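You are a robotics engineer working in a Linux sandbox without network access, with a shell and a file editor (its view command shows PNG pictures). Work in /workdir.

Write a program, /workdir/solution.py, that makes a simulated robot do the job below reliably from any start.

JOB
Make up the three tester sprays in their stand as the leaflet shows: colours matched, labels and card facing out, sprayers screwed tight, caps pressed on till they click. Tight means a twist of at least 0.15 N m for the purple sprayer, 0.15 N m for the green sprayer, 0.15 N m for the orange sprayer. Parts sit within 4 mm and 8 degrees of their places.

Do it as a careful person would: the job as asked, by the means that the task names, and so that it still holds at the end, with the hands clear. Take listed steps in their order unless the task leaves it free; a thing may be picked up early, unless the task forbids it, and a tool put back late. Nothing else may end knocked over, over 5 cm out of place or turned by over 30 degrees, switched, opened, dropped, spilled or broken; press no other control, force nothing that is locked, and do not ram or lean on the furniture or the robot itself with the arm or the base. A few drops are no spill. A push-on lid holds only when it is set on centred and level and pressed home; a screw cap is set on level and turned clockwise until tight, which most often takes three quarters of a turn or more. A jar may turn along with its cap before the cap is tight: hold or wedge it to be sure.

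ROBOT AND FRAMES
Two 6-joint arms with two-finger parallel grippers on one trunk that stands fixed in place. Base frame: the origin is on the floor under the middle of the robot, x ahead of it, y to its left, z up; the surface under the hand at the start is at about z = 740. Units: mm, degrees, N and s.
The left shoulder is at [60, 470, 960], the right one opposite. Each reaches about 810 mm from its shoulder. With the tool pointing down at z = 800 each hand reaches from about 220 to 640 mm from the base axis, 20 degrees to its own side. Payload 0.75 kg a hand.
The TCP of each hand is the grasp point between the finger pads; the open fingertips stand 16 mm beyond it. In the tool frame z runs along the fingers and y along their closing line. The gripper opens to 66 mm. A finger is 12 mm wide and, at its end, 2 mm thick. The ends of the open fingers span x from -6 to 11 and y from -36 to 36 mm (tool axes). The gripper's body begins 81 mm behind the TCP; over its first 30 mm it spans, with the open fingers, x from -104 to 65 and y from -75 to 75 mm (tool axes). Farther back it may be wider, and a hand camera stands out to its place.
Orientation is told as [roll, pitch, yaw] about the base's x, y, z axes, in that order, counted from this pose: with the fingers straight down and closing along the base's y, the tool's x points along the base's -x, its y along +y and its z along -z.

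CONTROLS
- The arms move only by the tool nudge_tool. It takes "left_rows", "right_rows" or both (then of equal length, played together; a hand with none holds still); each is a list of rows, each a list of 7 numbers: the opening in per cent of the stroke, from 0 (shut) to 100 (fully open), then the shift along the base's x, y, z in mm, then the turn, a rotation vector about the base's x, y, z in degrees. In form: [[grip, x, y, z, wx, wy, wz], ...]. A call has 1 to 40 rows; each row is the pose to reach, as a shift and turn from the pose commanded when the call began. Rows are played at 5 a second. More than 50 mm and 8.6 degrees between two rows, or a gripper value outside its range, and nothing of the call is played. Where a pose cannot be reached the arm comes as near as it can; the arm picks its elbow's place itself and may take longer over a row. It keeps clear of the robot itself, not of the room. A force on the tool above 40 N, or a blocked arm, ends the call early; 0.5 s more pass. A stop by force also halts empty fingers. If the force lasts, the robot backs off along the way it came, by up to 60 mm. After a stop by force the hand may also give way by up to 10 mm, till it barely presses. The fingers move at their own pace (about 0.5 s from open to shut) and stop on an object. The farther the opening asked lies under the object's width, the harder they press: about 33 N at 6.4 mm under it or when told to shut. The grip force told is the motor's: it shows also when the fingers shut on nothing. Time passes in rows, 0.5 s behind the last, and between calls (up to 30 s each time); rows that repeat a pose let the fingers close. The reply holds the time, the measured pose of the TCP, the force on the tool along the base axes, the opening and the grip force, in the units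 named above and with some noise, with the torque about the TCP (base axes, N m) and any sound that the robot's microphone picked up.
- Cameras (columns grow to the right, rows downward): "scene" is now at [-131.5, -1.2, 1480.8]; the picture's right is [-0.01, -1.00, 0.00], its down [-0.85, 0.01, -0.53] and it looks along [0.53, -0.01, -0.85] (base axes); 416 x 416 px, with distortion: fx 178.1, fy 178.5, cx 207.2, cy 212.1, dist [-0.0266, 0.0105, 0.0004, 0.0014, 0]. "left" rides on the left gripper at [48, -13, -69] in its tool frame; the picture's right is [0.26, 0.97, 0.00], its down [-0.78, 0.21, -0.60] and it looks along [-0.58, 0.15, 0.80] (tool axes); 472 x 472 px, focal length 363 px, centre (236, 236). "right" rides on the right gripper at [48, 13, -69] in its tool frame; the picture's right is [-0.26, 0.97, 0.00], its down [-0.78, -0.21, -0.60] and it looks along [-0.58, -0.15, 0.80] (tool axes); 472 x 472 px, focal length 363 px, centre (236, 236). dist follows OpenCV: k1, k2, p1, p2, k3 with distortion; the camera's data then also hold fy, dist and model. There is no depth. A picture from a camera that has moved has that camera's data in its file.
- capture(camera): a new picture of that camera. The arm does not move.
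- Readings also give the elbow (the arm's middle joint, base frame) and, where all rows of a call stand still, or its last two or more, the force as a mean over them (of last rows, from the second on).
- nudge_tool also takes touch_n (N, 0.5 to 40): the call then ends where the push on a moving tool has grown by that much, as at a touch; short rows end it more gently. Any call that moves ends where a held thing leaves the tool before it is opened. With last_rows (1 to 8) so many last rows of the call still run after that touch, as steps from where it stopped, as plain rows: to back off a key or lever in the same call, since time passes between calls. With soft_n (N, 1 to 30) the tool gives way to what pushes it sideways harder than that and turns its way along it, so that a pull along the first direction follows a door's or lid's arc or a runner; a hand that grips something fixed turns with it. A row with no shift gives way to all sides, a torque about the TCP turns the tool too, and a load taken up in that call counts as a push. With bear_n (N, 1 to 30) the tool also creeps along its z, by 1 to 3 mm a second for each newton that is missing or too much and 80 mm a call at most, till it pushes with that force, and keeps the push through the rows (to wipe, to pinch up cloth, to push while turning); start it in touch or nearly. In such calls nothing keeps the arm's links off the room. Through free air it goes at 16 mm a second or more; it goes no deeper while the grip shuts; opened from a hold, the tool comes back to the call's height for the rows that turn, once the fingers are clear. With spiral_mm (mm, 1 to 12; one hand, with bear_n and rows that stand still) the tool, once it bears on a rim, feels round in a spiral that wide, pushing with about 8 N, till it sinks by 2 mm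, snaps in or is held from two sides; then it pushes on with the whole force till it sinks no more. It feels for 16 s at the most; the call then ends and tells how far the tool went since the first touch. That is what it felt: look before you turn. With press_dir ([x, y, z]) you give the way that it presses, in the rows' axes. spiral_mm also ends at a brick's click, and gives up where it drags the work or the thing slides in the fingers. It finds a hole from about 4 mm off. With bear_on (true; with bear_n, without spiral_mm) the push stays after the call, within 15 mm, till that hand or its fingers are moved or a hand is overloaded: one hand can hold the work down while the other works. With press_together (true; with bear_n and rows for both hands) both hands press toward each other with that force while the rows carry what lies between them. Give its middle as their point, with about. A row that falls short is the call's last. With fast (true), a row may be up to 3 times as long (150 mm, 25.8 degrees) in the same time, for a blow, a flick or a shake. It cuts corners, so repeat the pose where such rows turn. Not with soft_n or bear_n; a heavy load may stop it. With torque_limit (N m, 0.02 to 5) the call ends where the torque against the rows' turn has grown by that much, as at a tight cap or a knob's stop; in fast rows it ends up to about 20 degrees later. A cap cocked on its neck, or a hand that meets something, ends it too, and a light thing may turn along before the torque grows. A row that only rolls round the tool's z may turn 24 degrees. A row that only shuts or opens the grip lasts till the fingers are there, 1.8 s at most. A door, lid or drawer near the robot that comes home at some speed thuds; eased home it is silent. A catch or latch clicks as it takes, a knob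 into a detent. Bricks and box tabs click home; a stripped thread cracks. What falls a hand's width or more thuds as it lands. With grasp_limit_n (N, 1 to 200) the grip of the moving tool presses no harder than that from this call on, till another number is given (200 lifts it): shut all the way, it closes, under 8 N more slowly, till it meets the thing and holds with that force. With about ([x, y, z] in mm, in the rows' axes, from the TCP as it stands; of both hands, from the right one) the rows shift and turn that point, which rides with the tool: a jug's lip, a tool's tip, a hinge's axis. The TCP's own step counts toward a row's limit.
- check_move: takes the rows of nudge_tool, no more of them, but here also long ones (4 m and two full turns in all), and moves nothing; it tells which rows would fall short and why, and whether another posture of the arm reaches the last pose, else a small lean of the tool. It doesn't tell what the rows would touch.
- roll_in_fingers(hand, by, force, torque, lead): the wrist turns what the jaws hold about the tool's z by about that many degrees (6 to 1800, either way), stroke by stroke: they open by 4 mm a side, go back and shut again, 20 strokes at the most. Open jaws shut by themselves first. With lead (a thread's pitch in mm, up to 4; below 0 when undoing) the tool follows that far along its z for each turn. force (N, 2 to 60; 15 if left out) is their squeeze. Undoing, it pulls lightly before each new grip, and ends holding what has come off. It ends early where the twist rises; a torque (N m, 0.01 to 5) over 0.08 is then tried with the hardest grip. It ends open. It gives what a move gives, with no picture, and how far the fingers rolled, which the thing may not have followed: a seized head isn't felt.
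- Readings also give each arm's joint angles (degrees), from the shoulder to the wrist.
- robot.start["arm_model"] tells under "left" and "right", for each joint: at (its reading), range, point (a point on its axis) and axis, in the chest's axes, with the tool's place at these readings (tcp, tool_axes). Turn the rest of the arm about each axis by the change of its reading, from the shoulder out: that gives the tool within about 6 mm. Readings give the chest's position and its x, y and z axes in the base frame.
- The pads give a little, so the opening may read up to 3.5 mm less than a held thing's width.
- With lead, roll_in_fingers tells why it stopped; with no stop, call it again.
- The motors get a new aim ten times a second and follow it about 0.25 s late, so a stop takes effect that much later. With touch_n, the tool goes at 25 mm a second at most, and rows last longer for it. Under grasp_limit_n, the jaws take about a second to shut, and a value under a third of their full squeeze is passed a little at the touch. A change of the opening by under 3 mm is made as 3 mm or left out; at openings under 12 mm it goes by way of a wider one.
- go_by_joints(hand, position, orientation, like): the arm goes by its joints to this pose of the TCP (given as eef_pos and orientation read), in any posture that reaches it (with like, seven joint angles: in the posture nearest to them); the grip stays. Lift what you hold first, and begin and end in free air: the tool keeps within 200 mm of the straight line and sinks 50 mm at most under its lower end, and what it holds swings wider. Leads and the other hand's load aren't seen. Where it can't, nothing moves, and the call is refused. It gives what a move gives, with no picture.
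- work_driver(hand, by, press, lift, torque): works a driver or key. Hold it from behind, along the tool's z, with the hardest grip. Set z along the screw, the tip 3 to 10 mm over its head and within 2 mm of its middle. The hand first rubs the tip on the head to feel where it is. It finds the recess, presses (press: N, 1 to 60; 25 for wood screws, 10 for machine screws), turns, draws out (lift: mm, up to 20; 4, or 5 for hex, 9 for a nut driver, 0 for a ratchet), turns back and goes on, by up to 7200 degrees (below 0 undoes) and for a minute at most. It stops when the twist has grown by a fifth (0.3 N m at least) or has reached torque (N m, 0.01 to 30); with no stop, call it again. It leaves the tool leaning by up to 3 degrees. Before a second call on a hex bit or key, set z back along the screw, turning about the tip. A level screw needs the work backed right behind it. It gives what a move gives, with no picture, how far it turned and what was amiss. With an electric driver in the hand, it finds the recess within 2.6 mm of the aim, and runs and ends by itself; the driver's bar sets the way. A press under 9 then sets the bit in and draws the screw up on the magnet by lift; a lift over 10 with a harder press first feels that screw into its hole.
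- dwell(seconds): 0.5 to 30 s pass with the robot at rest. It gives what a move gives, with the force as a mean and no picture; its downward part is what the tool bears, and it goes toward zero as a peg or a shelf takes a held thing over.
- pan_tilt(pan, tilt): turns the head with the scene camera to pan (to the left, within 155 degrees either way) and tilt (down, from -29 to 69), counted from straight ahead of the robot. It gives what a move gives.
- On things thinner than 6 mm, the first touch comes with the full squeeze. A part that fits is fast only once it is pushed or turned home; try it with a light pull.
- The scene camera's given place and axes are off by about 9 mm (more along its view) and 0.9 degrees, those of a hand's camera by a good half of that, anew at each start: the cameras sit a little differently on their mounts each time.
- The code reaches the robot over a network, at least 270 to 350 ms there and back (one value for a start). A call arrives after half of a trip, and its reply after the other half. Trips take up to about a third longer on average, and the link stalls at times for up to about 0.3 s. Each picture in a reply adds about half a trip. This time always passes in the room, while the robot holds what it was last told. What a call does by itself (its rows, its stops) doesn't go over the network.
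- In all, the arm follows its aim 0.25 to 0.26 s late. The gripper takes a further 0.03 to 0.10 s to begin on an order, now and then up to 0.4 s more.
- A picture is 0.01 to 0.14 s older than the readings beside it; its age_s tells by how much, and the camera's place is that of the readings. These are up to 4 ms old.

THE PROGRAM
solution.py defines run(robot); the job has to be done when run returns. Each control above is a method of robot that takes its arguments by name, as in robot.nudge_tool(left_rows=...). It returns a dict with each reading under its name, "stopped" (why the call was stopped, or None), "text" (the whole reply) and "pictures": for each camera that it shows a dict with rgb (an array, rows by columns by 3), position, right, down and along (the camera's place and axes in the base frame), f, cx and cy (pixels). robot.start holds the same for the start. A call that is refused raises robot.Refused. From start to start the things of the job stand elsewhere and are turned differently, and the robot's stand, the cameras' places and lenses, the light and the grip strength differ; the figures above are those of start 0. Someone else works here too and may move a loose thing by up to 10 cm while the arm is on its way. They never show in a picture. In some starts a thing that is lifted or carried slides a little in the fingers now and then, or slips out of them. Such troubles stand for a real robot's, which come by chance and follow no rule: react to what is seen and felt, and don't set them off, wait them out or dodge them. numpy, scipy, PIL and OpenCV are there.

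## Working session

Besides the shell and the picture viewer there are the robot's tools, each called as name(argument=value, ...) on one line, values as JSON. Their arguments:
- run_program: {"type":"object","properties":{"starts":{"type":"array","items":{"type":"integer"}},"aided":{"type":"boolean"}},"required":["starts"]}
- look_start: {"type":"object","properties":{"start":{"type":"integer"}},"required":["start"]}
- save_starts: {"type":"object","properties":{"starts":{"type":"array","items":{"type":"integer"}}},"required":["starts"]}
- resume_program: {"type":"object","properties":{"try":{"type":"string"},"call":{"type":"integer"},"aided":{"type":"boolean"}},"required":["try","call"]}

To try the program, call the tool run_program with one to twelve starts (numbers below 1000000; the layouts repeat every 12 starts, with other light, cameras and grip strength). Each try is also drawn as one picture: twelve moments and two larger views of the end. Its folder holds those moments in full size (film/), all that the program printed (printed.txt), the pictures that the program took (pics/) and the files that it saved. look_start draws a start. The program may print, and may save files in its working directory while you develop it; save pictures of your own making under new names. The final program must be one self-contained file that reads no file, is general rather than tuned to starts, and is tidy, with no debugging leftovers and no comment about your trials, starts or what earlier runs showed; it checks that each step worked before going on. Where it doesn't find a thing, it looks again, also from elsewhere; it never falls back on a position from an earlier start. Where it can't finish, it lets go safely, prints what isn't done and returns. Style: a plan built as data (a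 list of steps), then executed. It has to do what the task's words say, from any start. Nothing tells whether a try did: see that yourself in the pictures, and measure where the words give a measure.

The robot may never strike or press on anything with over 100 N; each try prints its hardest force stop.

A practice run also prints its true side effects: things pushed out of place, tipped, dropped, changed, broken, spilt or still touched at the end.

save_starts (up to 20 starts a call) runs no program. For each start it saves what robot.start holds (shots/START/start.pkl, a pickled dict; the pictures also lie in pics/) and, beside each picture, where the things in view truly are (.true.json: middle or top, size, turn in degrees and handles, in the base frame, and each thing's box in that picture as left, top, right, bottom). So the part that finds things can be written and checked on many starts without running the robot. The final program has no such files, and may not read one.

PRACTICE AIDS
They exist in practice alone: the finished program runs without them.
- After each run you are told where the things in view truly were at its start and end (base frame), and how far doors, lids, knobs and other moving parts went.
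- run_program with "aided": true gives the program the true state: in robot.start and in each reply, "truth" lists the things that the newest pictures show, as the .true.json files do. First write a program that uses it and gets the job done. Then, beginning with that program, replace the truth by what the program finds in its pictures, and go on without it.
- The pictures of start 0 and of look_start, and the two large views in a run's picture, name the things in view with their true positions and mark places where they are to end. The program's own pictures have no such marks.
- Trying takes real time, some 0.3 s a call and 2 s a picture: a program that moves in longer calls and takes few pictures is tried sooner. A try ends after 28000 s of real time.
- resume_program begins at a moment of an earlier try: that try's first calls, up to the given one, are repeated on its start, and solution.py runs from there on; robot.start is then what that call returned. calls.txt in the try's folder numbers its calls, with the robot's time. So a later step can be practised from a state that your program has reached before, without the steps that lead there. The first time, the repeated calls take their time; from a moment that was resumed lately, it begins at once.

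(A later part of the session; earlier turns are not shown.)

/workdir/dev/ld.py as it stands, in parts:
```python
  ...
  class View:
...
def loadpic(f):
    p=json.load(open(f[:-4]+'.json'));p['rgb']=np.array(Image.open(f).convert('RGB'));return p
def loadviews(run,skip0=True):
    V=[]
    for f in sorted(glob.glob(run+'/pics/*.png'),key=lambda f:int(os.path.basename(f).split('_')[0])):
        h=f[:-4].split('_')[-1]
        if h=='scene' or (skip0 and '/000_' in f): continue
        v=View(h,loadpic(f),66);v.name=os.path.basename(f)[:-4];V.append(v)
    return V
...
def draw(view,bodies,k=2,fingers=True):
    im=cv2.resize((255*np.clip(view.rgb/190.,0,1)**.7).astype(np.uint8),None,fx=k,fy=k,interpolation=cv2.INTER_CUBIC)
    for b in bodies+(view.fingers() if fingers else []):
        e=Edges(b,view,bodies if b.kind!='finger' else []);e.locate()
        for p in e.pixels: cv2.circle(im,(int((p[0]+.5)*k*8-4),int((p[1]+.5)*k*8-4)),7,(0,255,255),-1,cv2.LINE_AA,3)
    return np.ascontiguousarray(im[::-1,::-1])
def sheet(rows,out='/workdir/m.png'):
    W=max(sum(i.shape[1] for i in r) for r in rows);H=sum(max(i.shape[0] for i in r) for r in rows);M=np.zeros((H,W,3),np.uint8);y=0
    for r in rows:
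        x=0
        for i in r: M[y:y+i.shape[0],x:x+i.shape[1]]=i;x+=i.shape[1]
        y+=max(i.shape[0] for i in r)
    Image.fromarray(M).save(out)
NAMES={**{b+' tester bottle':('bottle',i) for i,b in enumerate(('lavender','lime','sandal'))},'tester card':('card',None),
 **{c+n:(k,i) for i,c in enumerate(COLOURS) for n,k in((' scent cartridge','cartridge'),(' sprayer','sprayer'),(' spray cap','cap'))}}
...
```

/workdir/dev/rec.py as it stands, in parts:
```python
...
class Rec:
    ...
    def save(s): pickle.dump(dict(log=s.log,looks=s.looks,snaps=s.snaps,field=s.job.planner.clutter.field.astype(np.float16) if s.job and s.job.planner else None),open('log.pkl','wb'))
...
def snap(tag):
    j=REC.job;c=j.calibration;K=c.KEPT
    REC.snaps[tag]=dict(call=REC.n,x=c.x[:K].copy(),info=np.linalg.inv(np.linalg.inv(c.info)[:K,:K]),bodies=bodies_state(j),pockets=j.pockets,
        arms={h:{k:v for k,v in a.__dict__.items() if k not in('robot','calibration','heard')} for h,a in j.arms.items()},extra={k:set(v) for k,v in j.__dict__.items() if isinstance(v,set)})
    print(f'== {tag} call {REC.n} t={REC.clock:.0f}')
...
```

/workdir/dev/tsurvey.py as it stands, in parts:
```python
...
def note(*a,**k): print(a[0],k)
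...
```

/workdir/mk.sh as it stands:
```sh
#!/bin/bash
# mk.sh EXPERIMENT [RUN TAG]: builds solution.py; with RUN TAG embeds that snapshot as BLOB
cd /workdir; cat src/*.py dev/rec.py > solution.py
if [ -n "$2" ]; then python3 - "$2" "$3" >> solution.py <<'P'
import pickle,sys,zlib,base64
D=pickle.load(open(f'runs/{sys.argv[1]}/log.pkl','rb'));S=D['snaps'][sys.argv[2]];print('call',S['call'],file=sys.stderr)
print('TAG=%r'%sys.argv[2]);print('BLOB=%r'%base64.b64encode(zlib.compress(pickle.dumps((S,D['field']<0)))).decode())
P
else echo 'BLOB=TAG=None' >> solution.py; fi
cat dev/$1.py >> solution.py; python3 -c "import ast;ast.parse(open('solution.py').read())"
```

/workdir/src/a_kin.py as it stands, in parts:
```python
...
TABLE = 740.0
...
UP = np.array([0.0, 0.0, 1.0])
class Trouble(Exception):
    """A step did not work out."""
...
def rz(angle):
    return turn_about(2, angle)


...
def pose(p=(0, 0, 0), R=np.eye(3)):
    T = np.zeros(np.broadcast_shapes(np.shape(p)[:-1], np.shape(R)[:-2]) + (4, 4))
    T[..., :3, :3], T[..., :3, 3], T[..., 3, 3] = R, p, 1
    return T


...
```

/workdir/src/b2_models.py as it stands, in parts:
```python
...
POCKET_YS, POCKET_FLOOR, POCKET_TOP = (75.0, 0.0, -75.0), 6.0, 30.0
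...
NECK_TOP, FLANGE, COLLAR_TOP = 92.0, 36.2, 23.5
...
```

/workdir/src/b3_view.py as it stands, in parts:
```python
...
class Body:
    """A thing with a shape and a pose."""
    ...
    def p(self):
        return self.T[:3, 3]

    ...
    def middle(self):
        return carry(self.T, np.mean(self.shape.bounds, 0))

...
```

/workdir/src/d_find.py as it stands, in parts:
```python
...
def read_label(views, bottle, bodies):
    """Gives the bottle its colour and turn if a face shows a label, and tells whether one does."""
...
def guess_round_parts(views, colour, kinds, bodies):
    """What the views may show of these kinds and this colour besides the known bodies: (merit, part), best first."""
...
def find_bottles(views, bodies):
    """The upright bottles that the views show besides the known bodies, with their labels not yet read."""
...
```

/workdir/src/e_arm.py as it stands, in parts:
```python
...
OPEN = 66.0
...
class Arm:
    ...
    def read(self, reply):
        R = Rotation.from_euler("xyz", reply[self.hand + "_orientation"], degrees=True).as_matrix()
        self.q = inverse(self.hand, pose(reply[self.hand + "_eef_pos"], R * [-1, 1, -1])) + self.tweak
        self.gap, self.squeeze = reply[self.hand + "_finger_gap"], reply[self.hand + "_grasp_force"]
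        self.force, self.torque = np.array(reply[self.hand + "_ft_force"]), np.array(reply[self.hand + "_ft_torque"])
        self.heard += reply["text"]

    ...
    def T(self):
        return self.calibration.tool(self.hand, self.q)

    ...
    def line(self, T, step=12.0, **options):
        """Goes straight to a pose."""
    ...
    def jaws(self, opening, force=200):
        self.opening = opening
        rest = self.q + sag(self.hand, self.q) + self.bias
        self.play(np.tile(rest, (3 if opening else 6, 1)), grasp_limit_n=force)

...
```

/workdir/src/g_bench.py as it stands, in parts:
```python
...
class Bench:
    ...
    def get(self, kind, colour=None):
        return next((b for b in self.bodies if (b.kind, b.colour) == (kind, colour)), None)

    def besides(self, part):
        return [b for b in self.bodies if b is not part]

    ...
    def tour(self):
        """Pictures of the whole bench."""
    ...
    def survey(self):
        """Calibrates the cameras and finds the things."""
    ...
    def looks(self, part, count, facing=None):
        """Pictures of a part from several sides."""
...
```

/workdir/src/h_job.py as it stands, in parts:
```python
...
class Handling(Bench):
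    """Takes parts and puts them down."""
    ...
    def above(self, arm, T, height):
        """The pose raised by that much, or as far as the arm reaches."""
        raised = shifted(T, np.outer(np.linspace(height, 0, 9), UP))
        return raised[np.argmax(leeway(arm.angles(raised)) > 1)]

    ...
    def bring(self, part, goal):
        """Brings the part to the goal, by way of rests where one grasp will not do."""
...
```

run_program(starts=[24,26], aided=true)

```text
start 24: the program ran to its end; ended at 150 s after 64 calls; force stops 0; side effects: none; picture: runs/010_start24/film.png
truly, at the start (base frame, mm): lavender tester bottle middle [491.0, 128.0, 786.0], turned -134.0 degrees; lime tester bottle middle [613.0, 231.0, 786.0], turned 11.0 degrees; green scent cartridge middle [434.0, -247.0, 762.0], turned 145.0 degrees; sandal tester bottle middle [399.0, 222.0, 786.0], turned 84.0 degrees; orange scent cartridge middle [649.0, 50.0, 762.0], turned -148.0 degrees; tester card middle [449.0, -60.0, 772.0], turned -90.0 degrees; purple sprayer middle [381.0, -147.0, 756.0], turned -90.0 degrees; purple spray cap middle [428.0, 46.0, 752.0], turned -85.0 degrees; green sprayer middle [507.0, -419.0, 756.0], turned 109.0 degrees; green spray cap middle [332.0, 37.0, 752.0], turned 60.0 degrees; orange sprayer middle [481.0, -164.0, 756.0], turned -145.0 degrees; orange spray cap middle [311.0, -34.0, 752.0], turned -178.0 degrees; trial floor cleaner bottle middle [465.0, 360.0, 813.0], turned -55.0 degrees; trial bathroom cleaner bottle middle [545.0, 360.0, 813.0], turned 80.0 degrees
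truly, at the end (base frame, mm): lavender tester bottle middle [495.0, 127.0, 786.0], turned -124.0 degrees; lime tester bottle middle [613.0, 231.0, 786.0], turned 11.0 degrees; green scent cartridge middle [434.0, -247.0, 762.0], turned 145.0 degrees; sandal tester bottle middle [399.0, 222.0, 786.0], turned 84.0 degrees; orange scent cartridge middle [649.0, 50.0, 762.0], turned -148.0 degrees; tester card middle [449.0, -60.0, 772.0], turned -90.0 degrees; purple sprayer middle [381.0, -147.0, 756.0], turned -90.0 degrees; purple spray cap middle [428.0, 46.0, 752.0], turned -85.0 degrees; green sprayer middle [507.0, -419.0, 756.0], turned 109.0 degrees; green spray cap middle [332.0, 37.0, 752.0], turned 60.0 degrees; orange sprayer middle [481.0, -164.0, 756.0], turned -145.0 degrees; orange spray cap middle [311.0, -34.0, 752.0], turned -178.0 degrees; trial floor cleaner bottle middle [465.0, 360.0, 813.0], turned -55.0 degrees; trial bathroom cleaner bottle middle [545.0, 360.0, 813.0], turned 80.0 degrees; trial toilet cleaner bottle middle [630.0, 356.0, 815.0], turned -115.0 degrees; trial disinfectant bottle middle [715.0, 360.0, 806.0], turned -160.0 degrees
[55] card card score=0.73 foot=0.66 at=[ 0.7 -0.1 -6.5]
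[('stand', array([561., -59., 791.])), ('high rack', array([ 549., -323.,  770.])), ('low rack', array([ 549., -249.,  751.])), ('foot', array([448., -59., 751.])), ('card', array([448., -59., 773.])), ('purple bottle', array([490., 129., 786.])), ('orange bottle', array([399., 224., 787.])), ('green bottle', array([612., 233., 786.])), ('purple cap', array([427.,  47., 753.])), ('purple cartridge', array([ 633., -177.,  763.])), ('purple sprayer', array([ 379., -145.,  757.])), ('green cap', array([331.,  38., 753.])), ('green sprayer', array([ 505., -418.,  756.])), ('green cartridge', array([ 432., -246.,  763.])), ('orange cap', array([310., -32., 753.])), ('orange cartridge', array([648.,  52., 764.])), ('orange sprayer', array([ 480., -162.,  756.]))]
== survey call 55 t=111
[55] route purple bottle cost=5.47 hand=left lean=30.00 to=[548.6  16.4 746. ]
[60] take purple bottle score=0.67 moved=[ 0.9 -1.9  0.5 -1.8 -0.4 -5.1] TRUE mine-[-0.4  0.9  0.9] tilt 0/1.6 yaw -134/-135
[63] gripped purple bottle gap=21.00 squeeze=18.40 grasp=[ 0.8  0.6  1.   0.2 -0.3  0.2]
Traceback (most recent call last):
  File "solution.py", line 1664, in run
    j.bring(j.get(kind,c),goal);snap(f'{kind}{c}')
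    ~~~~~~~^^^^^^^^^^^^^^^^^^^^
  File "solution.py", line 1603, in bring
    self.put(part, arm, self.take(part, arm, first, width), last, place, tight)
                        ~~~~~~~~~^^^^^^^^^^^^^^^^^^^^^^^^^
  File "solution.py", line 1557, in take
    arm.line(self.above(arm, arm.T, max(LIFT[part.kind], 45)), pace=0.4)
    ~~~~~~~~^^^^^^^^^^^^^^^^^^^^^^^^^^^^^^^^^^^^^^^^^^^^^^^^^^^^^^^^^^^^
  File "solution.py", line 1153, in line
    self.follow(path, **options)
    ~~~~~~~~~~~^^^^^^^^^^^^^^^^^
  File "solution.py", line 1140, in follow
    self.play(aims, **options)
    ~~~~~~~~~^^^^^^^^^^^^^^^^^
  File "solution.py", line 1129, in play
    raise Trouble(f"the {self.hand} arm was stopped: {reply['stopped']}")
<run_path>.Trouble: the left arm was stopped: stopped in row 5 (left hand): the held thing left the tool; the commanded pose is now the measured one

start 26: the program ran to its end; ended at 224 s after 109 calls; force stops 0; side effects: none; picture: runs/010_start26/film.png
truly, at the start (base frame, mm): lavender tester bottle middle [520.0, 157.0, 786.0], turned 71.0 degrees; purple scent cartridge middle [404.0, -148.0, 762.0], turned 154.0 degrees; lime tester bottle middle [604.0, 134.0, 786.0], turned 86.0 degrees; green scent cartridge middle [656.0, -155.0, 762.0], turned 81.0 degrees; sandal tester bottle middle [417.0, 142.0, 786.0], turned 108.0 degrees; orange scent cartridge middle [509.0, -390.0, 762.0], turned -168.0 degrees; tester card middle [449.0, -60.0, 772.0], turned -90.0 degrees; purple sprayer middle [478.0, -201.0, 756.0], turned 147.0 degrees; purple spray cap middle [360.0, -40.0, 752.0], turned 103.0 degrees; green sprayer middle [674.0, -352.0, 756.0], turned -125.0 degrees; green spray cap middle [493.0, 57.0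, 752.0], turned 172.0 degrees; orange sprayer middle [359.0, -95.0, 756.0], turned 179.0 degrees; orange spray cap middle [372.0, 45.0, 752.0], turned -164.0 degrees; trial floor cleaner bottle middle [465.0, 360.0, 813.0], turned -55.0 degrees
truly, at the end (base frame, mm): lavender tester bottle middle [550.0, 15.0, 792.0], turned -88.0 degrees; purple scent cartridge middle [404.0, -148.0, 762.0], turned 154.0 degrees; lime tester bottle middle [604.0, 134.0, 786.0], turned 86.0 degrees; sandal tester bottle middle [417.0, 142.0, 786.0], turned 108.0 degrees; orange scent cartridge middle [509.0, -390.0, 762.0], turned -168.0 degrees; tester card middle [449.0, -60.0, 772.0], turned -90.0 degrees; purple sprayer middle [478.0, -201.0, 756.0], turned 147.0 degrees; purple spray cap middle [360.0, -40.0, 752.0], turned 103.0 degrees; green sprayer middle [674.0, -352.0, 756.0], turned -125.0 degrees; green spray cap middle [493.0, 57.0, 752.0], turned 172.0 degrees; orange sprayer middle [359.0, -95.0, 756.0], turned 179.0 degrees; orange spray cap middle [372.0, 45.0, 752.0], turned -164.0 degrees; tester leaflet middle [789.0, -30.0, 873.0], turned -87.0 degrees; trial bathroom cleaner bottle middle [545.0, 360.0, 813.0], turned 80.0 degrees; trial floor cleaner bottle middle [465.0, 360.0, 813.0], turned -55.0 degrees; trial toilet cleaner bottle middle [630.0, 356.0, 815.0], turned -115.0 degrees
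ze=19.50 grasp=[-1.   0.7  1.1  0.2  0.2  0.1]
[70] in hand purple bottle score=0.33 moved=[ 1.6  0.4 -1.  -0.3  0.   0.3] gap=21.80 TRUE mine-[-4.3 -5.9  5.2] tilt 0/0.5 yaw 71/70
[72] in hand purple bottle score=0.79 moved=[ 0.2  0.6  3.2 -0.5 -0.1  2.3] gap=21.80 TRUE mine-[-4.1 -2.2  2.7] tilt 1/0.5 yaw 1/-2
[77] in hand purple bottle score=0.82 moved=[ 0.   0.2  0.  -0.1  0.   0.4] gap=21.80 TRUE mine-[-4.4 -2.5  2.9] tilt 1/0.4 yaw 3/-0
[78] down purple bottle height=8 off=[-1.3  0.8 -2.9  0.3  0.2  0.1] force=[ 0.1  0.5 -1.7]
[79] down purple bottle height=0 off=[ 1.4 -0.4  3.2 -0.1  0.   0.1] force=[-1.   1.5  8. ]
[83] put purple bottle score=0.77 off=[ 1.3 -0.8  3.2] lean=0.41 TRUE mine-[-3.9 -2.6  3.2] tilt 0/0.4 yaw 4/1
[83] route purple bottle cost=5.65 hand=left lean=30.00 to=[543.5   8.1 746. ] TRUE mine-[-3.9 -2.6  3.2] tilt 0/0.4 yaw 4/1
[88] take purple bottle score=0.59 moved=[ 0.3  0.5 -1.8  1.  -0.5 -0.7] TRUE mine-[-4.1 -2.8  1.3] tilt 0/1.2 yaw 4/0
[93] gripped purple bottle gap=21.40 squeeze=19.90 grasp=[ 0.  -0.1  0.4 -0.1  0.1 -0.1]
[95] in hand purple bottle score=0.72 moved=[-3.1  0.8  3.5  1.5  0.5  3.2] gap=21.40 TRUE mine-[-4.6 -3.7  1.7] tilt 0/0.8 yaw 0/-4
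[97] in hand purple bottle score=0.77 moved=[ 1.1  0.2 -1.  -0.3  0.4 -0.2] gap=21.40 TRUE mine-[-7.7 -5.3  1. ] tilt 1/0.6 yaw -88/-90
[102] in hand purple bottle score=0.75 moved=[ 0.  -0.  -0.1 -0.  -0.  -0. ] gap=21.40 TRUE mine-[-7.8 -5.7  1.4] tilt 1/0.1 yaw -88/-91
[103] down purple bottle height=21 off=[ 1.8 -1.9  4.9 -0.5 -0.4 -0. ] force=[-1.5  1.7  0.3]
[104] down purple bottle height=8 off=[-2.6  2.6 -2.4  0.2  0.3  0.4] force=[-1.6  1.3  0.3]
[105] down purple bottle height=0 off=[-0.6  0.6  1.6  0.   0.1  0. ] force=[-5.2  4.6  1.4]
[109] put purple bottle score=0.81 off=[-0.6  1.1  2.6] lean=0.85 TRUE mine-[-7.6 -5.4  2.6] tilt 0/0.8 yaw -88/-92
== bottle0 call 109 t=223
Traceback (most recent call last):
  File "solution.py", line 1664, in run
    j.bring(j.get(kind,c),goal);snap(f'{kind}{c}')
    ~~~~~~~^^^^^^^^^^^^^^^^^^^^
  File "solution.py", line 1598, in bring
    cost, hand, first, last, width, place, tight = self.planner.route(part, goal)
                                                   ~~~~~~~~~~~~~~~~~~^^^^^^^^^^^^
  File "solution.py", line 1341, in route
    places = [(part.T, part.p[2] > TABLE + 2 and part.axis[2] > 0.9, 0)] + [(goal, True, 0)] * (goal is not None)
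               ^^^^^^
AttributeError: 'NoneType' object has no attribute 'T'
```

```bash
cd /workdir && head -c 1500 runs/010_start26/printed.txt; echo; cat dev/tsurvey.py dev/crop.py; python3 - <<'P'
import pickle,numpy as np
np.set_printoptions(precision=1,suppress=True,linewidth=200)
D=pickle.load(open('runs/010_start24/log.pkl','rb'))
for n,k,o,t in D['log'][-3:]:
    print(n,{a:b for a,b in o.items() if a.startswith('left_f') or a in('text','stopped','left_eef_pos','left_grasp_force')}, np.array(k.get('left_rows',[[0]]))[:, :4].tolist()[:6] and '')
P
```

```text
[55] card card score=0.72 foot=0.63 at=[ 0.9 -0.3 -6.6]
[('stand', array([555., -67., 791.])), ('high rack', array([ 539., -332.,  770.])), ('low rack', array([ 540., -257.,  751.])), ('foot', array([442., -65., 751.])), ('card', array([441., -65., 773.])), ('bottle', array([599., 126., 786.])), ('purple bottle', array([516., 150., 786.])), ('orange bottle', array([413., 137., 787.])), ('purple cap', array([353., -44., 753.])), ('purple sprayer', array([ 469., -207.,  756.])), ('purple cartridge', array([ 395., -152.,  763.])), ('green cap', array([487.,  51., 753.])), ('green cartridge', array([ 647., -164.,  762.])), ('green sprayer', array([ 663., -362.,  755.])), ('orange cap', array([366.,  41., 753.])), ('orange sprayer', array([352., -99., 756.])), ('orange cartridge', array([ 497., -397.,  764.]))]
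== survey call 55 t=113
[55] route purple bottle cost=10.24 hand=left lean=0.00 to=[310. 160. 740.]
[60] take purple bottle score=0.67 moved=[ 0.2  0.1  1.1 -0.1 -0.5  0.3] TRUE mine-[-4.1 -6.3  1.4] tilt 0/0.3 yaw 71/71
[68] gripped purple bottle gap=21.80 squeeze=19.50 grasp=[-1.   0.7  1.1  0.2  0.2  0.1]
[70] in hand purple bottle score=0.33 moved=[ 1.6  0.4 -1.  -0.3  0.   0.3] gap=21.80 TRUE mine-[-4.3 -5.9  5.2] tilt 0/0.5 yaw 71/70
[72] in hand purple bottle score=0.79 moved=[ 0.2  0.6  3.2 -0.5 -0.1  2.3] gap=21.80 TRUE mine-[-4.1 -2.2  2.7] tilt 1/0.5 yaw 1/-2
[77] in hand purple bottle score=0.82 moved=[ 0.   0.2  0.  -0.1  0.   0.4] gap=21.80 TRUE mine-[-4.4 -2.
exec(open('/workdir/dev/ld.py').read())
def note(*a,**k): print(a[0],k)
class Fake:
    start={h+k:v for h in HANDS for k,v in(('_orientation',[0,0,0]),('_eef_pos',[300,0,1000]),('_finger_gap',66),('_grasp_force',0),('_ft_force',[0,0,0]),('_ft_torque',[0,0,0]))};start['text']=''
Arm.reset=lambda s:None
def hmap(j):
    im=cv2.applyColorMap(((j.planner.clutter.field<0).sum(2)*8).clip(0,255).astype(np.uint8),cv2.COLORMAP_JET)[...,::-1];im=cv2.resize(im,None,fx=4,fy=4,interpolation=0).copy()
    for b in j.bodies: cv2.circle(im,(int((b.core[1]+765)*.4),int((b.core[0]-95)*.4)),4,(255,255,255),-1)
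    return im[::-1,::-1]
ims=[]
for run in sys.argv[1:]:
    V=loadviews('runs/'+run)[:18 if run<'008' else 25];j=Handling(Fake);j.tour=lambda:V;t=time.time();j.survey();print(run,'%.0fs'%(time.time()-t),[str(b) for b in j.bodies[5:]]);ims.append(hmap(j))
    for a in j.arms.values(): a.q=PARKED
    t=time.time();b=j.bodies[-1];h,q=j.planner.viewpoint(b,carry(b.T,b.shape.edges[::4,:3]),j.arms,[]);print(h,q,time.time()-t);t=time.time();print(np.array(j.planner.way(h,PARKED,q,hand_balls(66))),time.time()-t)
sheet([ims[i:i+3] for i in range(0,len(ims),3)])
exec(open('/workdir/dev/ld.py').read())
RUNS={0:'005_start0',1:'005_start1',2:'007_start14',3:'005_start3',4:'005_start4',5:'007_start17',7:'005_start7',9:'007_start21',11:'005_start11'}
def crops(V,B,p,n=8,half=55,size=230,marks=True):
    out=[]
    for v in sorted(V,key=lambda v:norm(v.eye-p)):
        c=v.project(p[None])[0]
        if len(out)>=n or not v.frames(c) or not v.pick(v.clear,c[None])[0]: continue
        r=half*v.f/((p-v.eye)@v.T[:3,2]);k=size/(2*r)
        im=cv2.warpAffine((255*np.clip(v.rgb/190.,0,1)**.7).astype(np.uint8),np.array([[k,0,size/2-k*c[0]],[0,k,size/2-k*c[1]]]),(size,size),flags=cv2.INTER_CUBIC)
        for b in B:
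            if marks and norm(b.middle-p)<120 and b.kind not in('stand','foot','low rack','high rack','card'):
                e=Edges(b,v,B);e.locate()
                for x in (e.pixels-c)*k+size/2: cv2.circle(im,(int(x[0]*8),int(x[1]*8)),6,(0,255,255),-1,cv2.LINE_AA,3)
        out.append(np.ascontiguousarray(im[::-1,::-1]))
    return out
if __name__=='__main__':
  rows=[]
  for a in sys.argv[1:]:
    s,kind,col=a.split(',');s=int(s);run=RUNS[s]
    x,cloud,B,Ts=pickle.load(open(f'/tmp/find_{run}.pkl','rb'));B=[Body(*b) for b in B];V=loadviews('runs/'+run)[:18]
    for v,T in zip(V,Ts): v.T=T;v.tool=T@inv(MOUNT[v.hand])
    TR={NAMES[n]:t_ for n,t_ in truth(s).items() if n in NAMES}
    t=TR.get((kind,int(col)));print(a,t and (t['centre'],t['tilt'],t['yaw']))
    if t: rows.append(crops(V,B,Body(kind,int(col),truepose(t)).core))
  sheet(rows)
nudge_tool {'stopped': None, 'text': '', 'left_eef_pos': [495.5, 132.9, 840.7], 'left_ft_force': [-2.7, 1.5, 0.0], 'left_ft_torque': [0.05, 0.02, -0.04], 'left_finger_gap': 52.0, 'left_grasp_force': 0.1} 
nudge_tool {'stopped': None, 'text': '', 'left_eef_pos': [496.5, 132.8, 841.7], 'left_ft_force': [1.5, -0.9, -0.4], 'left_ft_torque': [-0.01, 0.05, 0.0], 'left_finger_gap': 21.0, 'left_grasp_force': 18.4} 
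nudge_tool {'stopped': 'stopped in row 5 (left hand): the held thing left the tool; the commanded pose is now the measured one', 'text': '', 'left_eef_pos': [496.7, 132.1, 886.0], 'left_ft_force': [-0.4, 0.5, -1.7], 'left_ft_torque': [0.0, -0.03, 0.02], 'left_finger_gap': 0.0, 'left_grasp_force': 14.4} 
```

```bash
cd /workdir && python3 - <<'P'
s=open('src/g_bench.py').read()
s+='''
    def spot(self, part, views):
        """Looks for the part anywhere in the views, and tells whether it is there."""
        others = self.besides(part)
        if part.kind == "bottle":
            for bottle in find_bottles(views, others):
                if not read_label(views, bottle, others) or bottle.colour == part.colour:
                    turns = [bottle.T @ pose(R=rz(turn)) for turn in ((0, 90, 180, 270) if bottle.colour is None else (0,))]
                    part.T = max(turns, key=lambda T: T[:3, 0] @ part.T[:3, 0])
                    return True
            return False
        guesses = [guess for merit, guess in guess_round_parts(views, part.colour, (part.kind,), others) if merit > 1.2]
        if guesses:
            part.T = guesses[0].T
        return bool(guesses)

    def locate(self, part):
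        """Finds a part that is no longer where it was: nearby at first, then on the whole bench."""
        part.T = pose([*part.p[:2], TABLE])  @ pose(R=part.T[:3, :3])
        if not (self.spot(part, self.looks(part, 4)) or self.spot(part, self.tour())):
            raise Trouble(f"the {part} is nowhere to be seen")
        note("located", part)
'''
open('src/g_bench.py','w').write(s)
P
cat > dev/e4.py <<'P'
def run(robot):
  r=Rec(robot)
  try:
    j=r.job=Handling(r);j.survey();print([(str(b),b.middle.round()) for b in j.bodies])
    snap('survey')
    for kind,z in(('bottle',0),('cartridge',NECK_TOP-FLANGE),('sprayer',80)):
        for c in range(3):
            goal=j.stand.T@pose([0,POCKET_YS[c],POCKET_FLOOR]) if kind=='bottle' else pose(j.get('bottle',c).p+z*UP)
            part=j.get(kind,c)
            for k in range(3):
                try: j.bring(part,goal);break
                except Trouble as e:
                    print('TROUBLE',e)
                    for a in j.arms.values():
                        if not a.parked: a.jaws(OPEN);a.line(j.above(a,a.T,40))
                    j.locate(part)
            snap(f'{kind}{c}')
  except Exception: traceback.print_exc(file=__import__('sys').stdout)
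  finally: r.save()
P
./mk.sh e4
```

```text
(no output)
```

run_program(starts=[24,36], aided=true)

```text
start 24: the program ran to its end; ended at 641 s after 351 calls; force stops 0; side effects: none; picture: runs/011_start24/film.png
truly, at the start (base frame, mm): lavender tester bottle middle [491.0, 128.0, 786.0], turned -134.0 degrees; lime tester bottle middle [613.0, 231.0, 786.0], turned 11.0 degrees; green scent cartridge middle [434.0, -247.0, 762.0], turned 145.0 degrees; sandal tester bottle middle [399.0, 222.0, 786.0], turned 84.0 degrees; orange scent cartridge middle [649.0, 50.0, 762.0], turned -148.0 degrees; tester card middle [449.0, -60.0, 772.0], turned -90.0 degrees; purple sprayer middle [381.0, -147.0, 756.0], turned -90.0 degrees; purple spray cap middle [428.0, 46.0, 752.0], turned -85.0 degrees; green sprayer middle [507.0, -419.0, 756.0], turned 109.0 degrees; green spray cap middle [332.0, 37.0, 752.0], turned 60.0 degrees; orange sprayer middle [481.0, -164.0, 756.0], turned -145.0 degrees; orange spray cap middle [311.0, -34.0, 752.0], turned -178.0 degrees; trial floor cleaner bottle middle [465.0, 360.0, 813.0], turned -55.0 degrees; trial bathroom cleaner bottle middle [545.0, 360.0, 813.0], turned 80.0 degrees
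truly, at the end (base frame, mm): lavender tester bottle middle [551.0, 16.0, 792.0], turned -90.0 degrees; lime tester bottle middle [550.0, -59.0, 792.0], turned -90.0 degrees; sandal tester bottle middle [550.0, -136.0, 792.0], turned -91.0 degrees; orange scent cartridge middle [549.0, -135.0, 824.0], turned 123.0 degrees; tester card middle [449.0, -60.0, 772.0], turned -90.0 degrees; purple sprayer middle [551.0, 16.0, 824.0], turned -166.0 degrees; purple spray cap middle [428.0, 46.0, 752.0], turned -85.0 degrees; green sprayer middle [550.0, -59.0, 824.0], turned -179.0 degrees; green spray cap middle [332.0, 37.0, 752.0], turned 60.0 degrees; orange sprayer middle [550.0, -136.0, 824.0], turned -156.0 degrees; orange spray cap middle [311.0, -34.0, 752.0], turned -178.0 degrees; tester leaflet middle [807.0, -26.0, 873.0], turned -97.0 degrees; trial floor cleaner bottle middle [465.0, 360.0, 813.0], turned -55.0 degrees; trial toilet cleaner price card middle [452.0, 492.0, 770.0], turned -90.0 degrees; trial floor cleaner price card middle [452.0, 584.0, 770.0], turned -90.0 degrees; trial bathroom cleaner bottle middle [545.0, 360.0, 813.0], turned 80.0 degrees
[-1.7  0.5  0.5] tilt 90/91.8 yaw 109
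[302] gripped green sprayer gap=30.00 squeeze=18.70 grasp=[-0.8 -0.1 -0.2 -0.2  0.1  0.2]
[304] in hand green sprayer score=0.45 moved=[ 1.3 -0.8  0.5  0.2  2.9  0.4] gap=30.00 TRUE mine-[-1.4  0.9  0.3] tilt 90/88.9 yaw -102
[307] in hand green sprayer score=0.56 moved=[-0.1 -0.  -0.5  0.1 -0.6  0.2] gap=30.00 TRUE mine-[-0.7  1.7 -0. ] tilt 1/0.6 yaw -179
[312] in hand green sprayer score=0.52 moved=[-0.2  0.   0.1 -0.1 -0.  -0.2] gap=30.00 TRUE mine-[-0.4  1.1 -0.2] tilt 0/0.1 yaw -178
[313] down green sprayer height=67 off=[ 0.1  0.3  0.2  0.3 -0.2 -0. ] force=[0.  0.  1.8]
[314] down green sprayer height=52 off=[-0.2  1.1  1.2  0.2 -0.1  0.2] force=[-0.3 -1.6  0.1]
[315] down green sprayer height=22 off=[ 0.2 -0.7  0.6  0.1 -0.3 -0.2] force=[-1.5 -2.4  0.7]
[316] down green sprayer height=8 off=[-0.7 -0.2  1.  -0.3  0.2  0.2] force=[-1.8 -2.7  0.9]
[317] down green sprayer height=0 off=[ 1.  -0.3  2.9 -0.1 -0.2 -0.3] force=[-2.  -2.9  3.7]
[321] put green sprayer score=0.49 off=[ 1.1 -1.9  4.7] lean=8.89 TRUE mine-[0.5 1.3 1.6] tilt 0/8.9 yaw -179
== sprayer1 call 321 t=586
[321] route orange sprayer cost=8.00 hand=right lean=70.00 to=[ 547.5 -134.5  828.6] TRUE mine-[-0.9  1.7  0.2] tilt 90/90.8 yaw -145
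[327] take orange sprayer score=0.59 moved=[-0.3 -0.7  0.1 -0.3  0.4  0. ] TRUE mine-[-1.2  1.   0.3] tilt 90/90.3 yaw -145
[332] gripped orange sprayer gap=29.80 squeeze=18.60 grasp=[ 0.1  0.6 -0.2  0.2  0.1 -0. ]
[334] in hand orange sprayer score=0.44 moved=[ 1.1 -0.1  0.9 -0.1  1.9 -0. ] gap=29.80 TRUE mine-[-1.   0.7 -0.4] tilt 90/88.2 yaw 117
[337] in hand orange sprayer score=0.66 moved=[-0.1 -0.6 -0.3  0.3 -0.9  1.2] gap=29.80 TRUE mine-[-1.1  1.7 -0.2] tilt 1/1.5 yaw -157
[342] in hand orange sprayer score=0.65 moved=[-0.1  0.   0.1 -0.  -0.  -0.1] gap=29.80 TRUE mine-[-0.4  1.7  0.1] tilt 1/0.3 yaw -156
[343] down orange sprayer height=67 off=[-0.1 -0.4  2.   0.  -0.4 -0.1] force=[-0.2 -0.1  1. ]
[344] down orange sprayer height=52 off=[-0.1  0.3 -0.7 -0.2 -0.   0.1] force=[-1.7 -2.2  1.2]
[345] down orange sprayer height=22 off=[-0.3 -0.6  0.4  0.2 -0.  -0.1] force=[-1.8 -1.   1.4]
[346] down orange sprayer height=8 off=[ 0.   0.6 -0.1 -0.1 -0.   0. ] force=[-1.7 -1.   1.6]
[347] down orange sprayer height=0 off=[ 0.9  0.7  2.3  0.4 -0.3 -0.1] force=[-1.3 -2.3  3.2]
[351] put orange sprayer score=0.71 off=[1.2 0.1 2.3] lean=0.19 TRUE mine-[-1.3  1.6  0.1] tilt 0/0.2 yaw -156
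== sprayer2 call 351 t=640

start 36: the program ran to its end; ended at 688 s after 370 calls; force stops 0; side effects: none; picture: runs/011_start36/film.png
truly, at the start (base frame, mm): lavender tester bottle middle [491.0, 128.0, 786.0], turned -134.0 degrees; purple scent cartridge middle [634.0, -178.0, 762.0], turned -17.0 degrees; lime tester bottle middle [613.0, 231.0, 786.0], turned 11.0 degrees; green scent cartridge middle [434.0, -248.0, 762.0], turned 145.0 degrees; sandal tester bottle middle [399.0, 222.0, 786.0], turned 84.0 degrees; orange scent cartridge middle [649.0, 50.0, 762.0], turned -148.0 degrees; tester card middle [449.0, -60.0, 772.0], turned -90.0 degrees; purple sprayer middle [381.0, -147.0, 756.0], turned -90.0 degrees; purple spray cap middle [428.0, 46.0, 752.0], turned -85.0 degrees; green sprayer middle [506.0, -419.0, 756.0], turned 109.0 degrees; green spray cap middle [332.0, 37.0, 752.0], turned 60.0 degrees; orange sprayer middle [481.0, -164.0, 756.0], turned -145.0 degrees; orange spray cap middle [311.0, -34.0, 752.0], turned -178.0 degrees; trial floor cleaner bottle middle [465.0, 360.0, 813.0], turned -55.0 degrees
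truly, at the end (base frame, mm): lavender tester bottle middle [550.0, 16.0, 792.0], turned -92.0 degrees; lime tester bottle middle [492.0, -48.0, 774.0], turned -127.0 degrees; green scent cartridge middle [552.0, -49.0, 765.0], turned 123.0 degrees; sandal tester bottle middle [550.0, -136.0, 792.0], turned -90.0 degrees; orange scent cartridge middle [550.0, -137.0, 824.0], turned 106.0 degrees; tester card middle [449.0, -60.0, 772.0], turned -90.0 degrees; purple sprayer middle [550.0, 16.0, 824.0], turned -124.0 degrees; purple spray cap middle [428.0, 46.0, 752.0], turned -85.0 degrees; green sprayer middle [533.0, -39.0, 774.0], turned -160.0 degrees; green spray cap middle [332.0, 37.0, 752.0], turned 60.0 degrees; orange sprayer middle [550.0, -136.0, 824.0], turned -159.0 degrees; orange spray cap middle [311.0, -34.0, 752.0], turned -178.0 degrees; tester leaflet middle [807.0, -26.0, 873.0], turned -97.0 degrees; trial floor cleaner bottle middle [465.0, 360.0, 813.0], turned -55.0 degrees; trial toilet cleaner price card middle [452.0, 492.0, 770.0], turned -90.0 degrees; trial floor cleaner price card middle [452.0, 584.0, 770.0], turned -90.0 degrees
E mine-[-0.7  1.7  0.3] tilt 90/91.6 yaw 109
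[324] gripped green sprayer gap=29.60 squeeze=19.20 grasp=[ 1.4 -0.8  0.   0.1 -0.1 -0.4]
[326] in hand green sprayer score=0.66 moved=[ 0.  -0.8  1.   0.4  1.8  0.3] gap=29.60 TRUE mine-[-0.4  2.1  0.3] tilt 90/89.7 yaw 19
[329] in hand green sprayer score=0.64 moved=[ 0.1 -0.  -0.5  0.1  0.   0.2] gap=29.60 TRUE mine-[-1.1  3.  -0.3] tilt 0/0.4 yaw -166
[332] in hand green sprayer score=0.67 moved=[ 0. -0. -0.  0.  0.  0.] gap=29.60 TRUE mine-[-0.7  2.5 -0.1] tilt 1/0.0 yaw -166
[333] down green sprayer height=67 off=[ 0.5  1.1  1.9  0.3 -0.4  0.2] force=[0.6 0.1 1.7]
[334] down green sprayer height=52 off=[-0.4 -0.2 -1.2 -0.3  0.1  0. ] force=[-1.3 -1.7  1. ]
[335] down green sprayer height=22 off=[-0.4  0.5  0.3 -0.   0.2  0. ] force=[-2.  -2.7  1.3]
[336] down green sprayer height=8 off=[-0.8  0.3 -0.5  0.   0.2  0.1] force=[-2.2 -2.1  1.1]
[337] down green sprayer height=0 off=[-0.4  0.3 -0.5 -0.1  0.1  0.1] force=[-1.7 -3.1  1.9]
[341] put green sprayer score=0.06 off=[ 1.7 -0.1  0.5] lean=2.52 TRUE mine-[ 17.  -18.7  45.8] tilt 65/2.5 yaw -160
== sprayer1 call 341 t=635
[341] route orange sprayer cost=7.73 hand=right lean=70.00 to=[ 548.4 -133.3  828.7] TRUE mine-[-1.   2.4  0.1] tilt 90/90.2 yaw -145
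[347] take orange sprayer score=0.66 moved=[-0.3 -0.4 -0.4 -0.4  0.5 -0.2] TRUE mine-[-1.3  2.  -0.3] tilt 90/89.6 yaw -145
[351] gripped orange sprayer gap=29.90 squeeze=17.30 grasp=[-0.2  0.5 -0.4 -0.2 -0.4 -0.2]
[353] in hand orange sprayer score=0.45 moved=[ 0.4 -0.4  0.1 -0.8  2.2 -0.6] gap=29.90 TRUE mine-[-1.4  2.  -0.2] tilt 90/87.8 yaw 140
[356] in hand orange sprayer score=0.67 moved=[-0.3 -0.3 -0.1 -0.2 -1.9  0.2] gap=29.90 TRUE mine-[-0.9  2.5  0.2] tilt 2/2.1 yaw -159
[361] in hand orange sprayer score=0.67 moved=[-0.  0.  0. -0. -0. -0.] gap=29.90 TRUE mine-[-1.3  3.2 -0.4] tilt 0/0.4 yaw -159
[362] down orange sprayer height=67 off=[-0.5 -0.2  1.1  0.2 -0.1  0.1] force=[1.  0.1 2.1]
[363] down orange sprayer height=52 off=[-0.5  0.5 -0.2  0.3  0.1  0.1] force=[-1.2 -2.2  1.3]
[364] down orange sprayer height=22 off=[ 0.4  0.4  0.3 -0.  -0.1  0.1] force=[-1.9 -1.7  1.3]
[365] down orange sprayer height=8 off=[ 0.8 -0.2  1.5 -0.  -0.2 -0.2] force=[-1.7 -2.1  2. ]
[366] down orange sprayer height=0 off=[ 0.1  0.9  1.9  0.1 -0.3  0.2] force=[-1.8 -1.2  2.8]
[370] put orange sprayer score=0.68 off=[ 0.4 -0.7  1.8] lean=0.27 TRUE mine-[-1.1  2.  -0.3] tilt 0/0.3 yaw -159
== sprayer2 call 370 t=688
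```

```bash
cd /workdir && grep -n "green bottle\|TROUBLE\|>>" runs/011_start36/printed.txt | cut -c1-200 | head -40; echo; grep  "cartridge\|TROUBLE\|>>" runs/011_start24/printed.txt | grep -v "^\[(" | cut -c1-170 | head -45
```

```text
2:[('stand', array([561., -58., 791.])), ('high rack', array([ 549., -323.,  770.])), ('low rack', array([ 549., -248.,  751.])), ('foot', array([448., -58., 751.])), ('card', array([448., -58., 773.]
15:[82] route green bottle cost=7.84 hand=left lean=50.00 to=[548.6 -57.8 746. ] TRUE mine-[-1.8  2.4  0.5] tilt 0/0.3 yaw 11/10
16:[87] take green bottle score=0.63 moved=[-0.6 -0.6 -1.4 -0.5  0.2 -3.3] TRUE mine-[-2.2  2.2 -0.9] tilt 0/0.7 yaw 11/7
17:[92] gripped green bottle gap=21.50 squeeze=18.50 grasp=[-0.5 -0.2  1.1 -0.  -0.2 -0.3]
18:[94] in hand green bottle score=0.56 moved=[ 5.7 -2.3 -5.1 -6.6  5.5 -6.7] gap=21.50 TRUE mine-[-3.9 -0.2  0.5] tilt 0/6.0 yaw 12/16
19:[97] in hand green bottle score=0.55 moved=[ 1.9 -1.7 -2.  -1.5  2.  -2.6] gap=21.50 TRUE mine-[-4.   6.2  0.3] tilt 6/2.1 yaw -94/-87
20:[100] in hand green bottle score=0.59 moved=[ 0.1 -0.4 -0.2 -1.3  0.1 -1.1] gap=21.50 TRUE mine-[-4.6  6.3 -0.1] tilt 8/0.1 yaw -97/-88
21:[101] down green bottle height=21 off=[-0.2 -2.   3.1 -0.2 -0.3  0. ] force=[-4.3  2.3  2.4]
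22:[102] down green bottle height=8 off=[ 4.4 -6.3 16.  -1.3 -0.9  0.2] force=[-1.2  0.5  4.6]
23:[103] down green bottle height=0 off=[ 6.3 -7.9 23.9 -1.9 -1.3  0.2] force=[ 0.2 -0.5 10.6]
24:[107] put green bottle score=0.00 off=[0. 0. 0.] lean=0.00 TRUE mine-[ 51.6 -12.8  16. ] tilt 121/0.0 yaw -119/-90
81:TROUBLE the orange cartridge is not where it was

[154] route purple cartridge cost=9.84 hand=right lean=40.00 to=[548.2  16.3 804.2] TRUE mine-[-1.   1.2  1.5] tilt 0/0.8 yaw -17
[159] take purple cartridge score=0.64 moved=[-0.  -0.4 -1.3  0.5  0.1  0. ] TRUE mine-[-1.   0.6  0.2] tilt 0/0.8 yaw -17
[164] gripped purple cartridge gap=20.80 squeeze=2.90 grasp=[-0.1  0.8  0.8  0.2 -0.   0.2]
[166] in hand purple cartridge score=0.34 moved=[-0.6 -0.7  1.9 -1.1  1.5  1.7] gap=20.00 TRUE mine-[ 0.9  1.8 -0.7] tilt 1/1.6 yaw -15
[168] in hand purple cartridge score=0.36 moved=[-0.1 -0.4  0.3  1.7 -2.3 -1.9] gap=20.00 TRUE mine-[ 0.5  1.8 -0.4] tilt 3/3.5 yaw -16
[173] in hand purple cartridge score=0.45 moved=[ 0.4  0.7 -0.6 -0.4  0.2  0.1] gap=20.00 TRUE mine-[-1.1  1.3  0.1] tilt 1/0.4 yaw -15
[174] down purple cartridge height=31.20 off=[-0.5 -1.2  0.9 -0.3 -0.  -0. ] force=[-0.5  0.2  1.7]
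[175] down purple cartridge height=16.20 off=[ 0.7 -0.3  2.2 -0.1 -0.2 -0.1] force=[0.7 0.4 1. ]
[176] down purple cartridge height=8 off=[ 0.6 -0.5  1.4 -0.2 -0.1 -0.1] force=[0.5 0.4 0.8]
[177] down purple cartridge height=3 off=[ 1.   0.2  1.4 -0.1 -0.1 -0.1] force=[0.4 0.4 1.1]
[181] put purple cartridge score=0.88 off=[ 0.6 -1.2 -1.4] lean=0.32 TRUE mine-[-1.3 -0.   0.8] tilt 0/0.3 yaw -16
== cartridge0 call 181 t=338
[181] route green cartridge cost=7.81 hand=right lean=20.00 to=[548.3 -56.  803.4] TRUE mine-[-1.6  0.7  0.9] tilt 0/0.7 yaw 145
[186] take green cartridge score=0.65 moved=[ 0.2 -0.6  0.7 -1.7 -1.7  0. ] TRUE mine-[-2.   0.7  1.5] tilt 0/1.7 yaw 145
[192] gripped green cartridge gap=20.80 squeeze=5.20 grasp=[ 0.1  0.5 -0.1  0.1  0.2  0.1]
[194] in hand green cartridge score=0.42 moved=[-1.1 -0.3  1.6  1.   0.  -0.3] gap=20.20 TRUE mine-[-0.9  0.7  0.6] tilt 2/2.0 yaw 145
[196] in hand green cartridge score=0.39 moved=[ 0.4  0.1  0.2 -0.2  0.6  0.1] gap=20.20 TRUE mine-[ 0.2  1.7 -0.7] tilt 1/0.6 yaw -155
[201] in hand green cartridge score=0.39 moved=[ 0.2 -0.4 -0.5  0.7 -0.5 -0.3] gap=20.20 TRUE mine-[-0.2  0.6 -0.6] tilt 1/1.1 yaw -155
[202] down green cartridge height=31.20 off=[-0.6  0.6  3.   0.  -0.3 -0.1] force=[-4.5 -3.3  1.1]
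[203] down green cartridge height=16.20 off=[ 4.4  4.6 16.8  1.2 -1.4  0.1] force=[ 0.1  1.  13.2]
[204] down green cartridge height=8 off=[ 6.8  4.9 23.7  1.8 -2.  -0.3] force=[-2.6 -1.9 15.8]
[205] down green cartridge height=3 off=[ 7.3  4.5 20.6  1.7 -2.1  0.1] force=[-1.   0.  13.4]
[209] put green cartridge score=0.81 off=[-1.3 -1.5  0.7] lean=1.86 TRUE mine-[-2.5  0.   2.1] tilt 0/1.9 yaw -167
== cartridge1 call 209 t=383
[209] route orange cartridge cost=15.60 hand=left lean=50.00 to=[270.  20. 740.] TRUE mine-[-1.1  1.5  1.2] tilt 0/1.2 yaw -148
[215] take orange cartridge score=0.62 moved=[ 1.2  0.1 -1.7 -0.8 -1.  -0. ] TRUE mine-[-0.2  1.9 -0.6] tilt 0/2.1 yaw -148
[218] gripped orange cartridge gap=20.20 squeeze=16.20 grasp=[ 0.5 -1.   0.4  0.1 -0.  -0.1]
[220] in hand orange cartridge score=0.45 moved=[ 0.8 -0.8 -1.   0.8  3.1 -1. ] gap=20.20 TRUE mine-[-1.1  0.5 -0.2] tilt 0/1.7 yaw -149
[222] in hand orange cartridge score=0.48 moved=[ 0.6 -0.1 -1.8  0.1  3.3  0. ] gap=20.20 TRUE mine-[-1.8  1.7  1.8] tilt 2/3.2 yaw 136
[227] in hand orange cartridge score=0.47 moved=[ 0.2  0.  -0.2  0.1 -0.1 -0.1] gap=20.20 TRUE mine-[-1.5  1.7  1.1] tilt 5/0.1 yaw 136
[228] down orange cartridge height=8 off=[-1.1  0.5  1.3  0.3  0.1  0.1] force=[ 1.4 -1.2 -2.2]
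[229] down orange cartridge height=3 off=[-1.  -0.6  0.6  0.   0.1 -0.1] force=[-1.   2.   1.4]
[233] put orange cartridge score=0.79 off=[ 0.5 -3.3  1.3] lean=0.81 TRUE mine-[0.4 3.  1.3] tilt 0/0.8 yaw 136
[233] route orange cartridge cost=6.80 hand=right lean=10.00 to=[ 547.5 -134.5  804.4] TRUE mine-[0.4 3.  1.3] tilt 0/0.8 yaw 136
[240] take orange cartridge score=0.65 moved=[-1.5 -1.3  0.3  1.6 -0.3  0. ] TRUE mine-[-1.1  1.   1.6] tilt 0/0.9 yaw 136
[246] gripped orange cartridge gap=20.80 squeeze=4.00 grasp=[ 0.5 -0.9 -0.4 -0.  -0.1  0.2]
[248] in hand orange cartridge score=0.46 moved=[-1.7 -0.5  0.1  0.5 -1.1 -0.1] gap=20.20 TRUE mine-[-0.6  1.   1.2] tilt 0/1.4 yaw 136
[250] in hand orange cartridge score=0.51 moved=[ 0.5 -0.3  0.2  0.4  1.2 -0.1] gap=20.20 TRUE mine-[-0.1  0.5 -0.2] tilt 1/0.8 yaw 121
[255] in hand orange cartridge score=0.55 moved=[ 0.2  0.  -1.   0.1 -0.4 -0. ] gap=20.20 TRUE mine-[-1.1  0.8  0.6] tilt 1/0.4 yaw 121
[256] down orange cartridge height=31.20 off=[-0.2  0.1  3.1  0.2  0.   0.1] force=[-4.7 -3.2 -1.3]
[257] down orange cartridge height=16.20 off=[-0.8 -0.4  2.7  0.2  0.  -0.1] force=[ 0.6 -0.5  0.6]
[258] down orange cartridge height=8 off=[-0.9 -0.3  0.3 -0.1  0.3 -0. ] force=[0.1 0.4 0.7]
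[259] down orange cartridge height=3 off=[-0.   0.2  0.7  0.   0.2  0.2] force=[0.  0.3 0.6]
[263] put orange cartridge score=0.91 off=[0.2 0.3 0.5] lean=1.17 TRUE mine-[-1.6  0.4  2.9] tilt 0/1.2 yaw 122
== cartridge2 call 263 t=482
```

View /workdir/runs/011_start24/film.png

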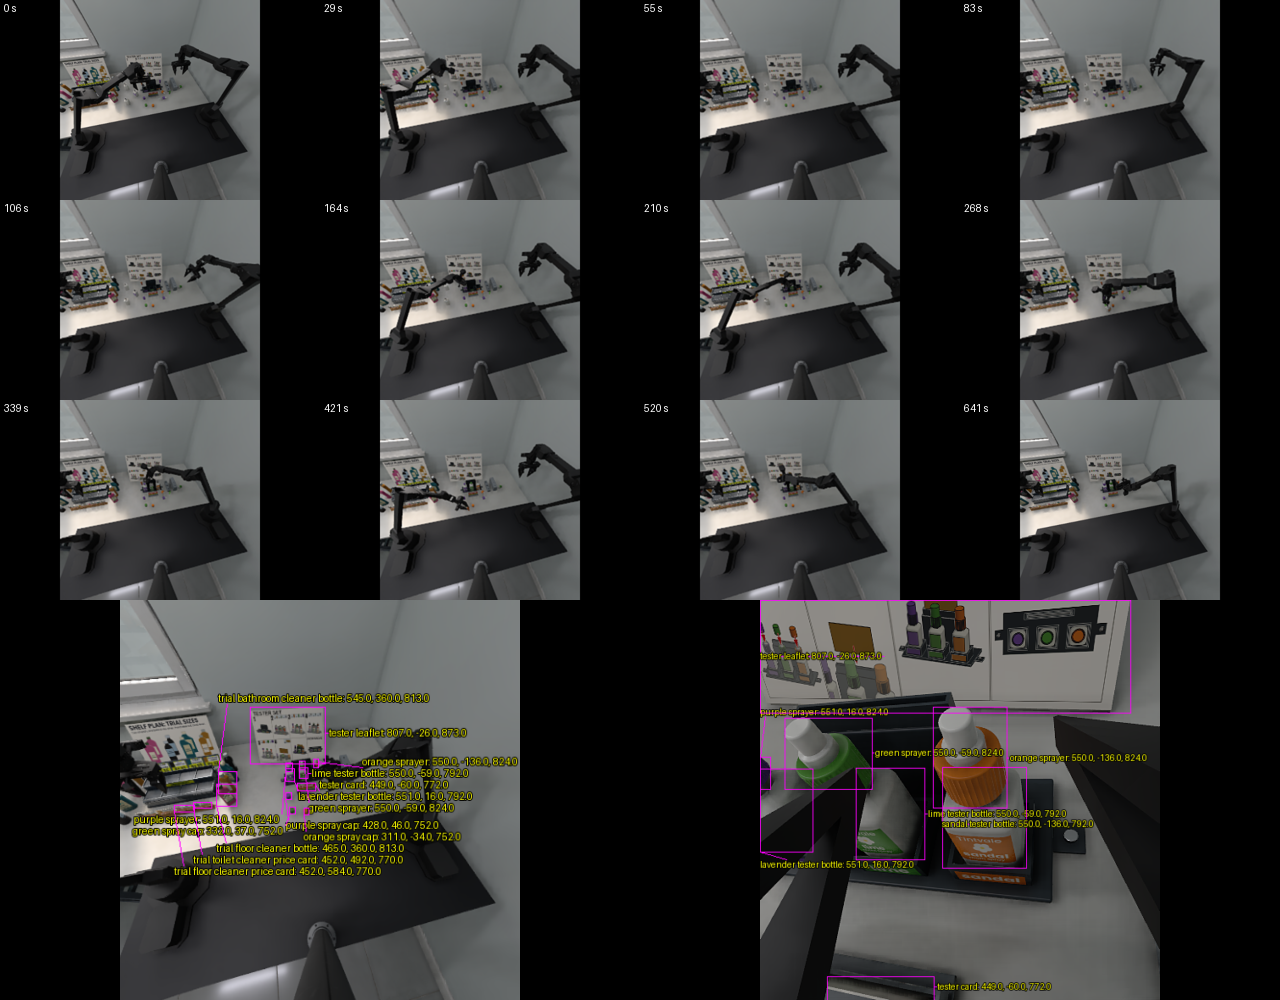

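```bash
cd /workdir && cat > dev/lk.py <<'P'
exec(open('/workdir/dev/ld.py').read())
def looks(run):
    "dict call -> view (posed as in the run) with bodies before the look, truth"
    run='/workdir/runs/'+run;D=pickle.load(open(run+'/log.pkl','rb'))
    fs=sorted([f for f in glob.glob(run+'/pics/*.png') if not f.endswith('scene.png') and '/000_' not in f],key=lambda f:int(os.path.basename(f).split('_')[0]))
    fs=fs[len(fs)-len(D['looks']):]
    class Lazy(dict):
        def __missing__(s,c):
            k=s.calls.index(c);l=D['looks'][k];v=View(l['hand'],loadpic(fs[k]),l['gap']);v.T=l['T'];v.tool=l['tool'];v.call=c
            v.bodies=[Body(*b) for b in l['bodies']];v.truth={NAMES[t['name']]:t for t in l['truth'] or [] if t['name'] in NAMES};v.info=l;s[c]=v;return v
    L=Lazy();L.calls=[l['call'] for l in D['looks']];L.D=D;return L
def get(B,k,c=None): return next(b for b in B if (b.kind,b.colour)==(k,c))
if __name__=='__main__':
    ims=[]
    for a in sys.argv[2:]:
        run,cs=a.split(':');L=looks(run)
        for c in cs.split(','):
            v=L[int(c.rstrip('o'))];im=draw(v,v.bodies if c.endswith('o') else [],1,c.endswith('o'));cv2.putText(im,c,(5,20),0,.6,(255,255,0),2);ims.append(im)
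    n=int(sys.argv[1]);sheet([ims[i:i+n] for i in range(0,len(ims),n)])
P
python3 dev/lk.py 3 011_start36:87,94,100 011_start24:186,201,312
```

```text
(no output)
```

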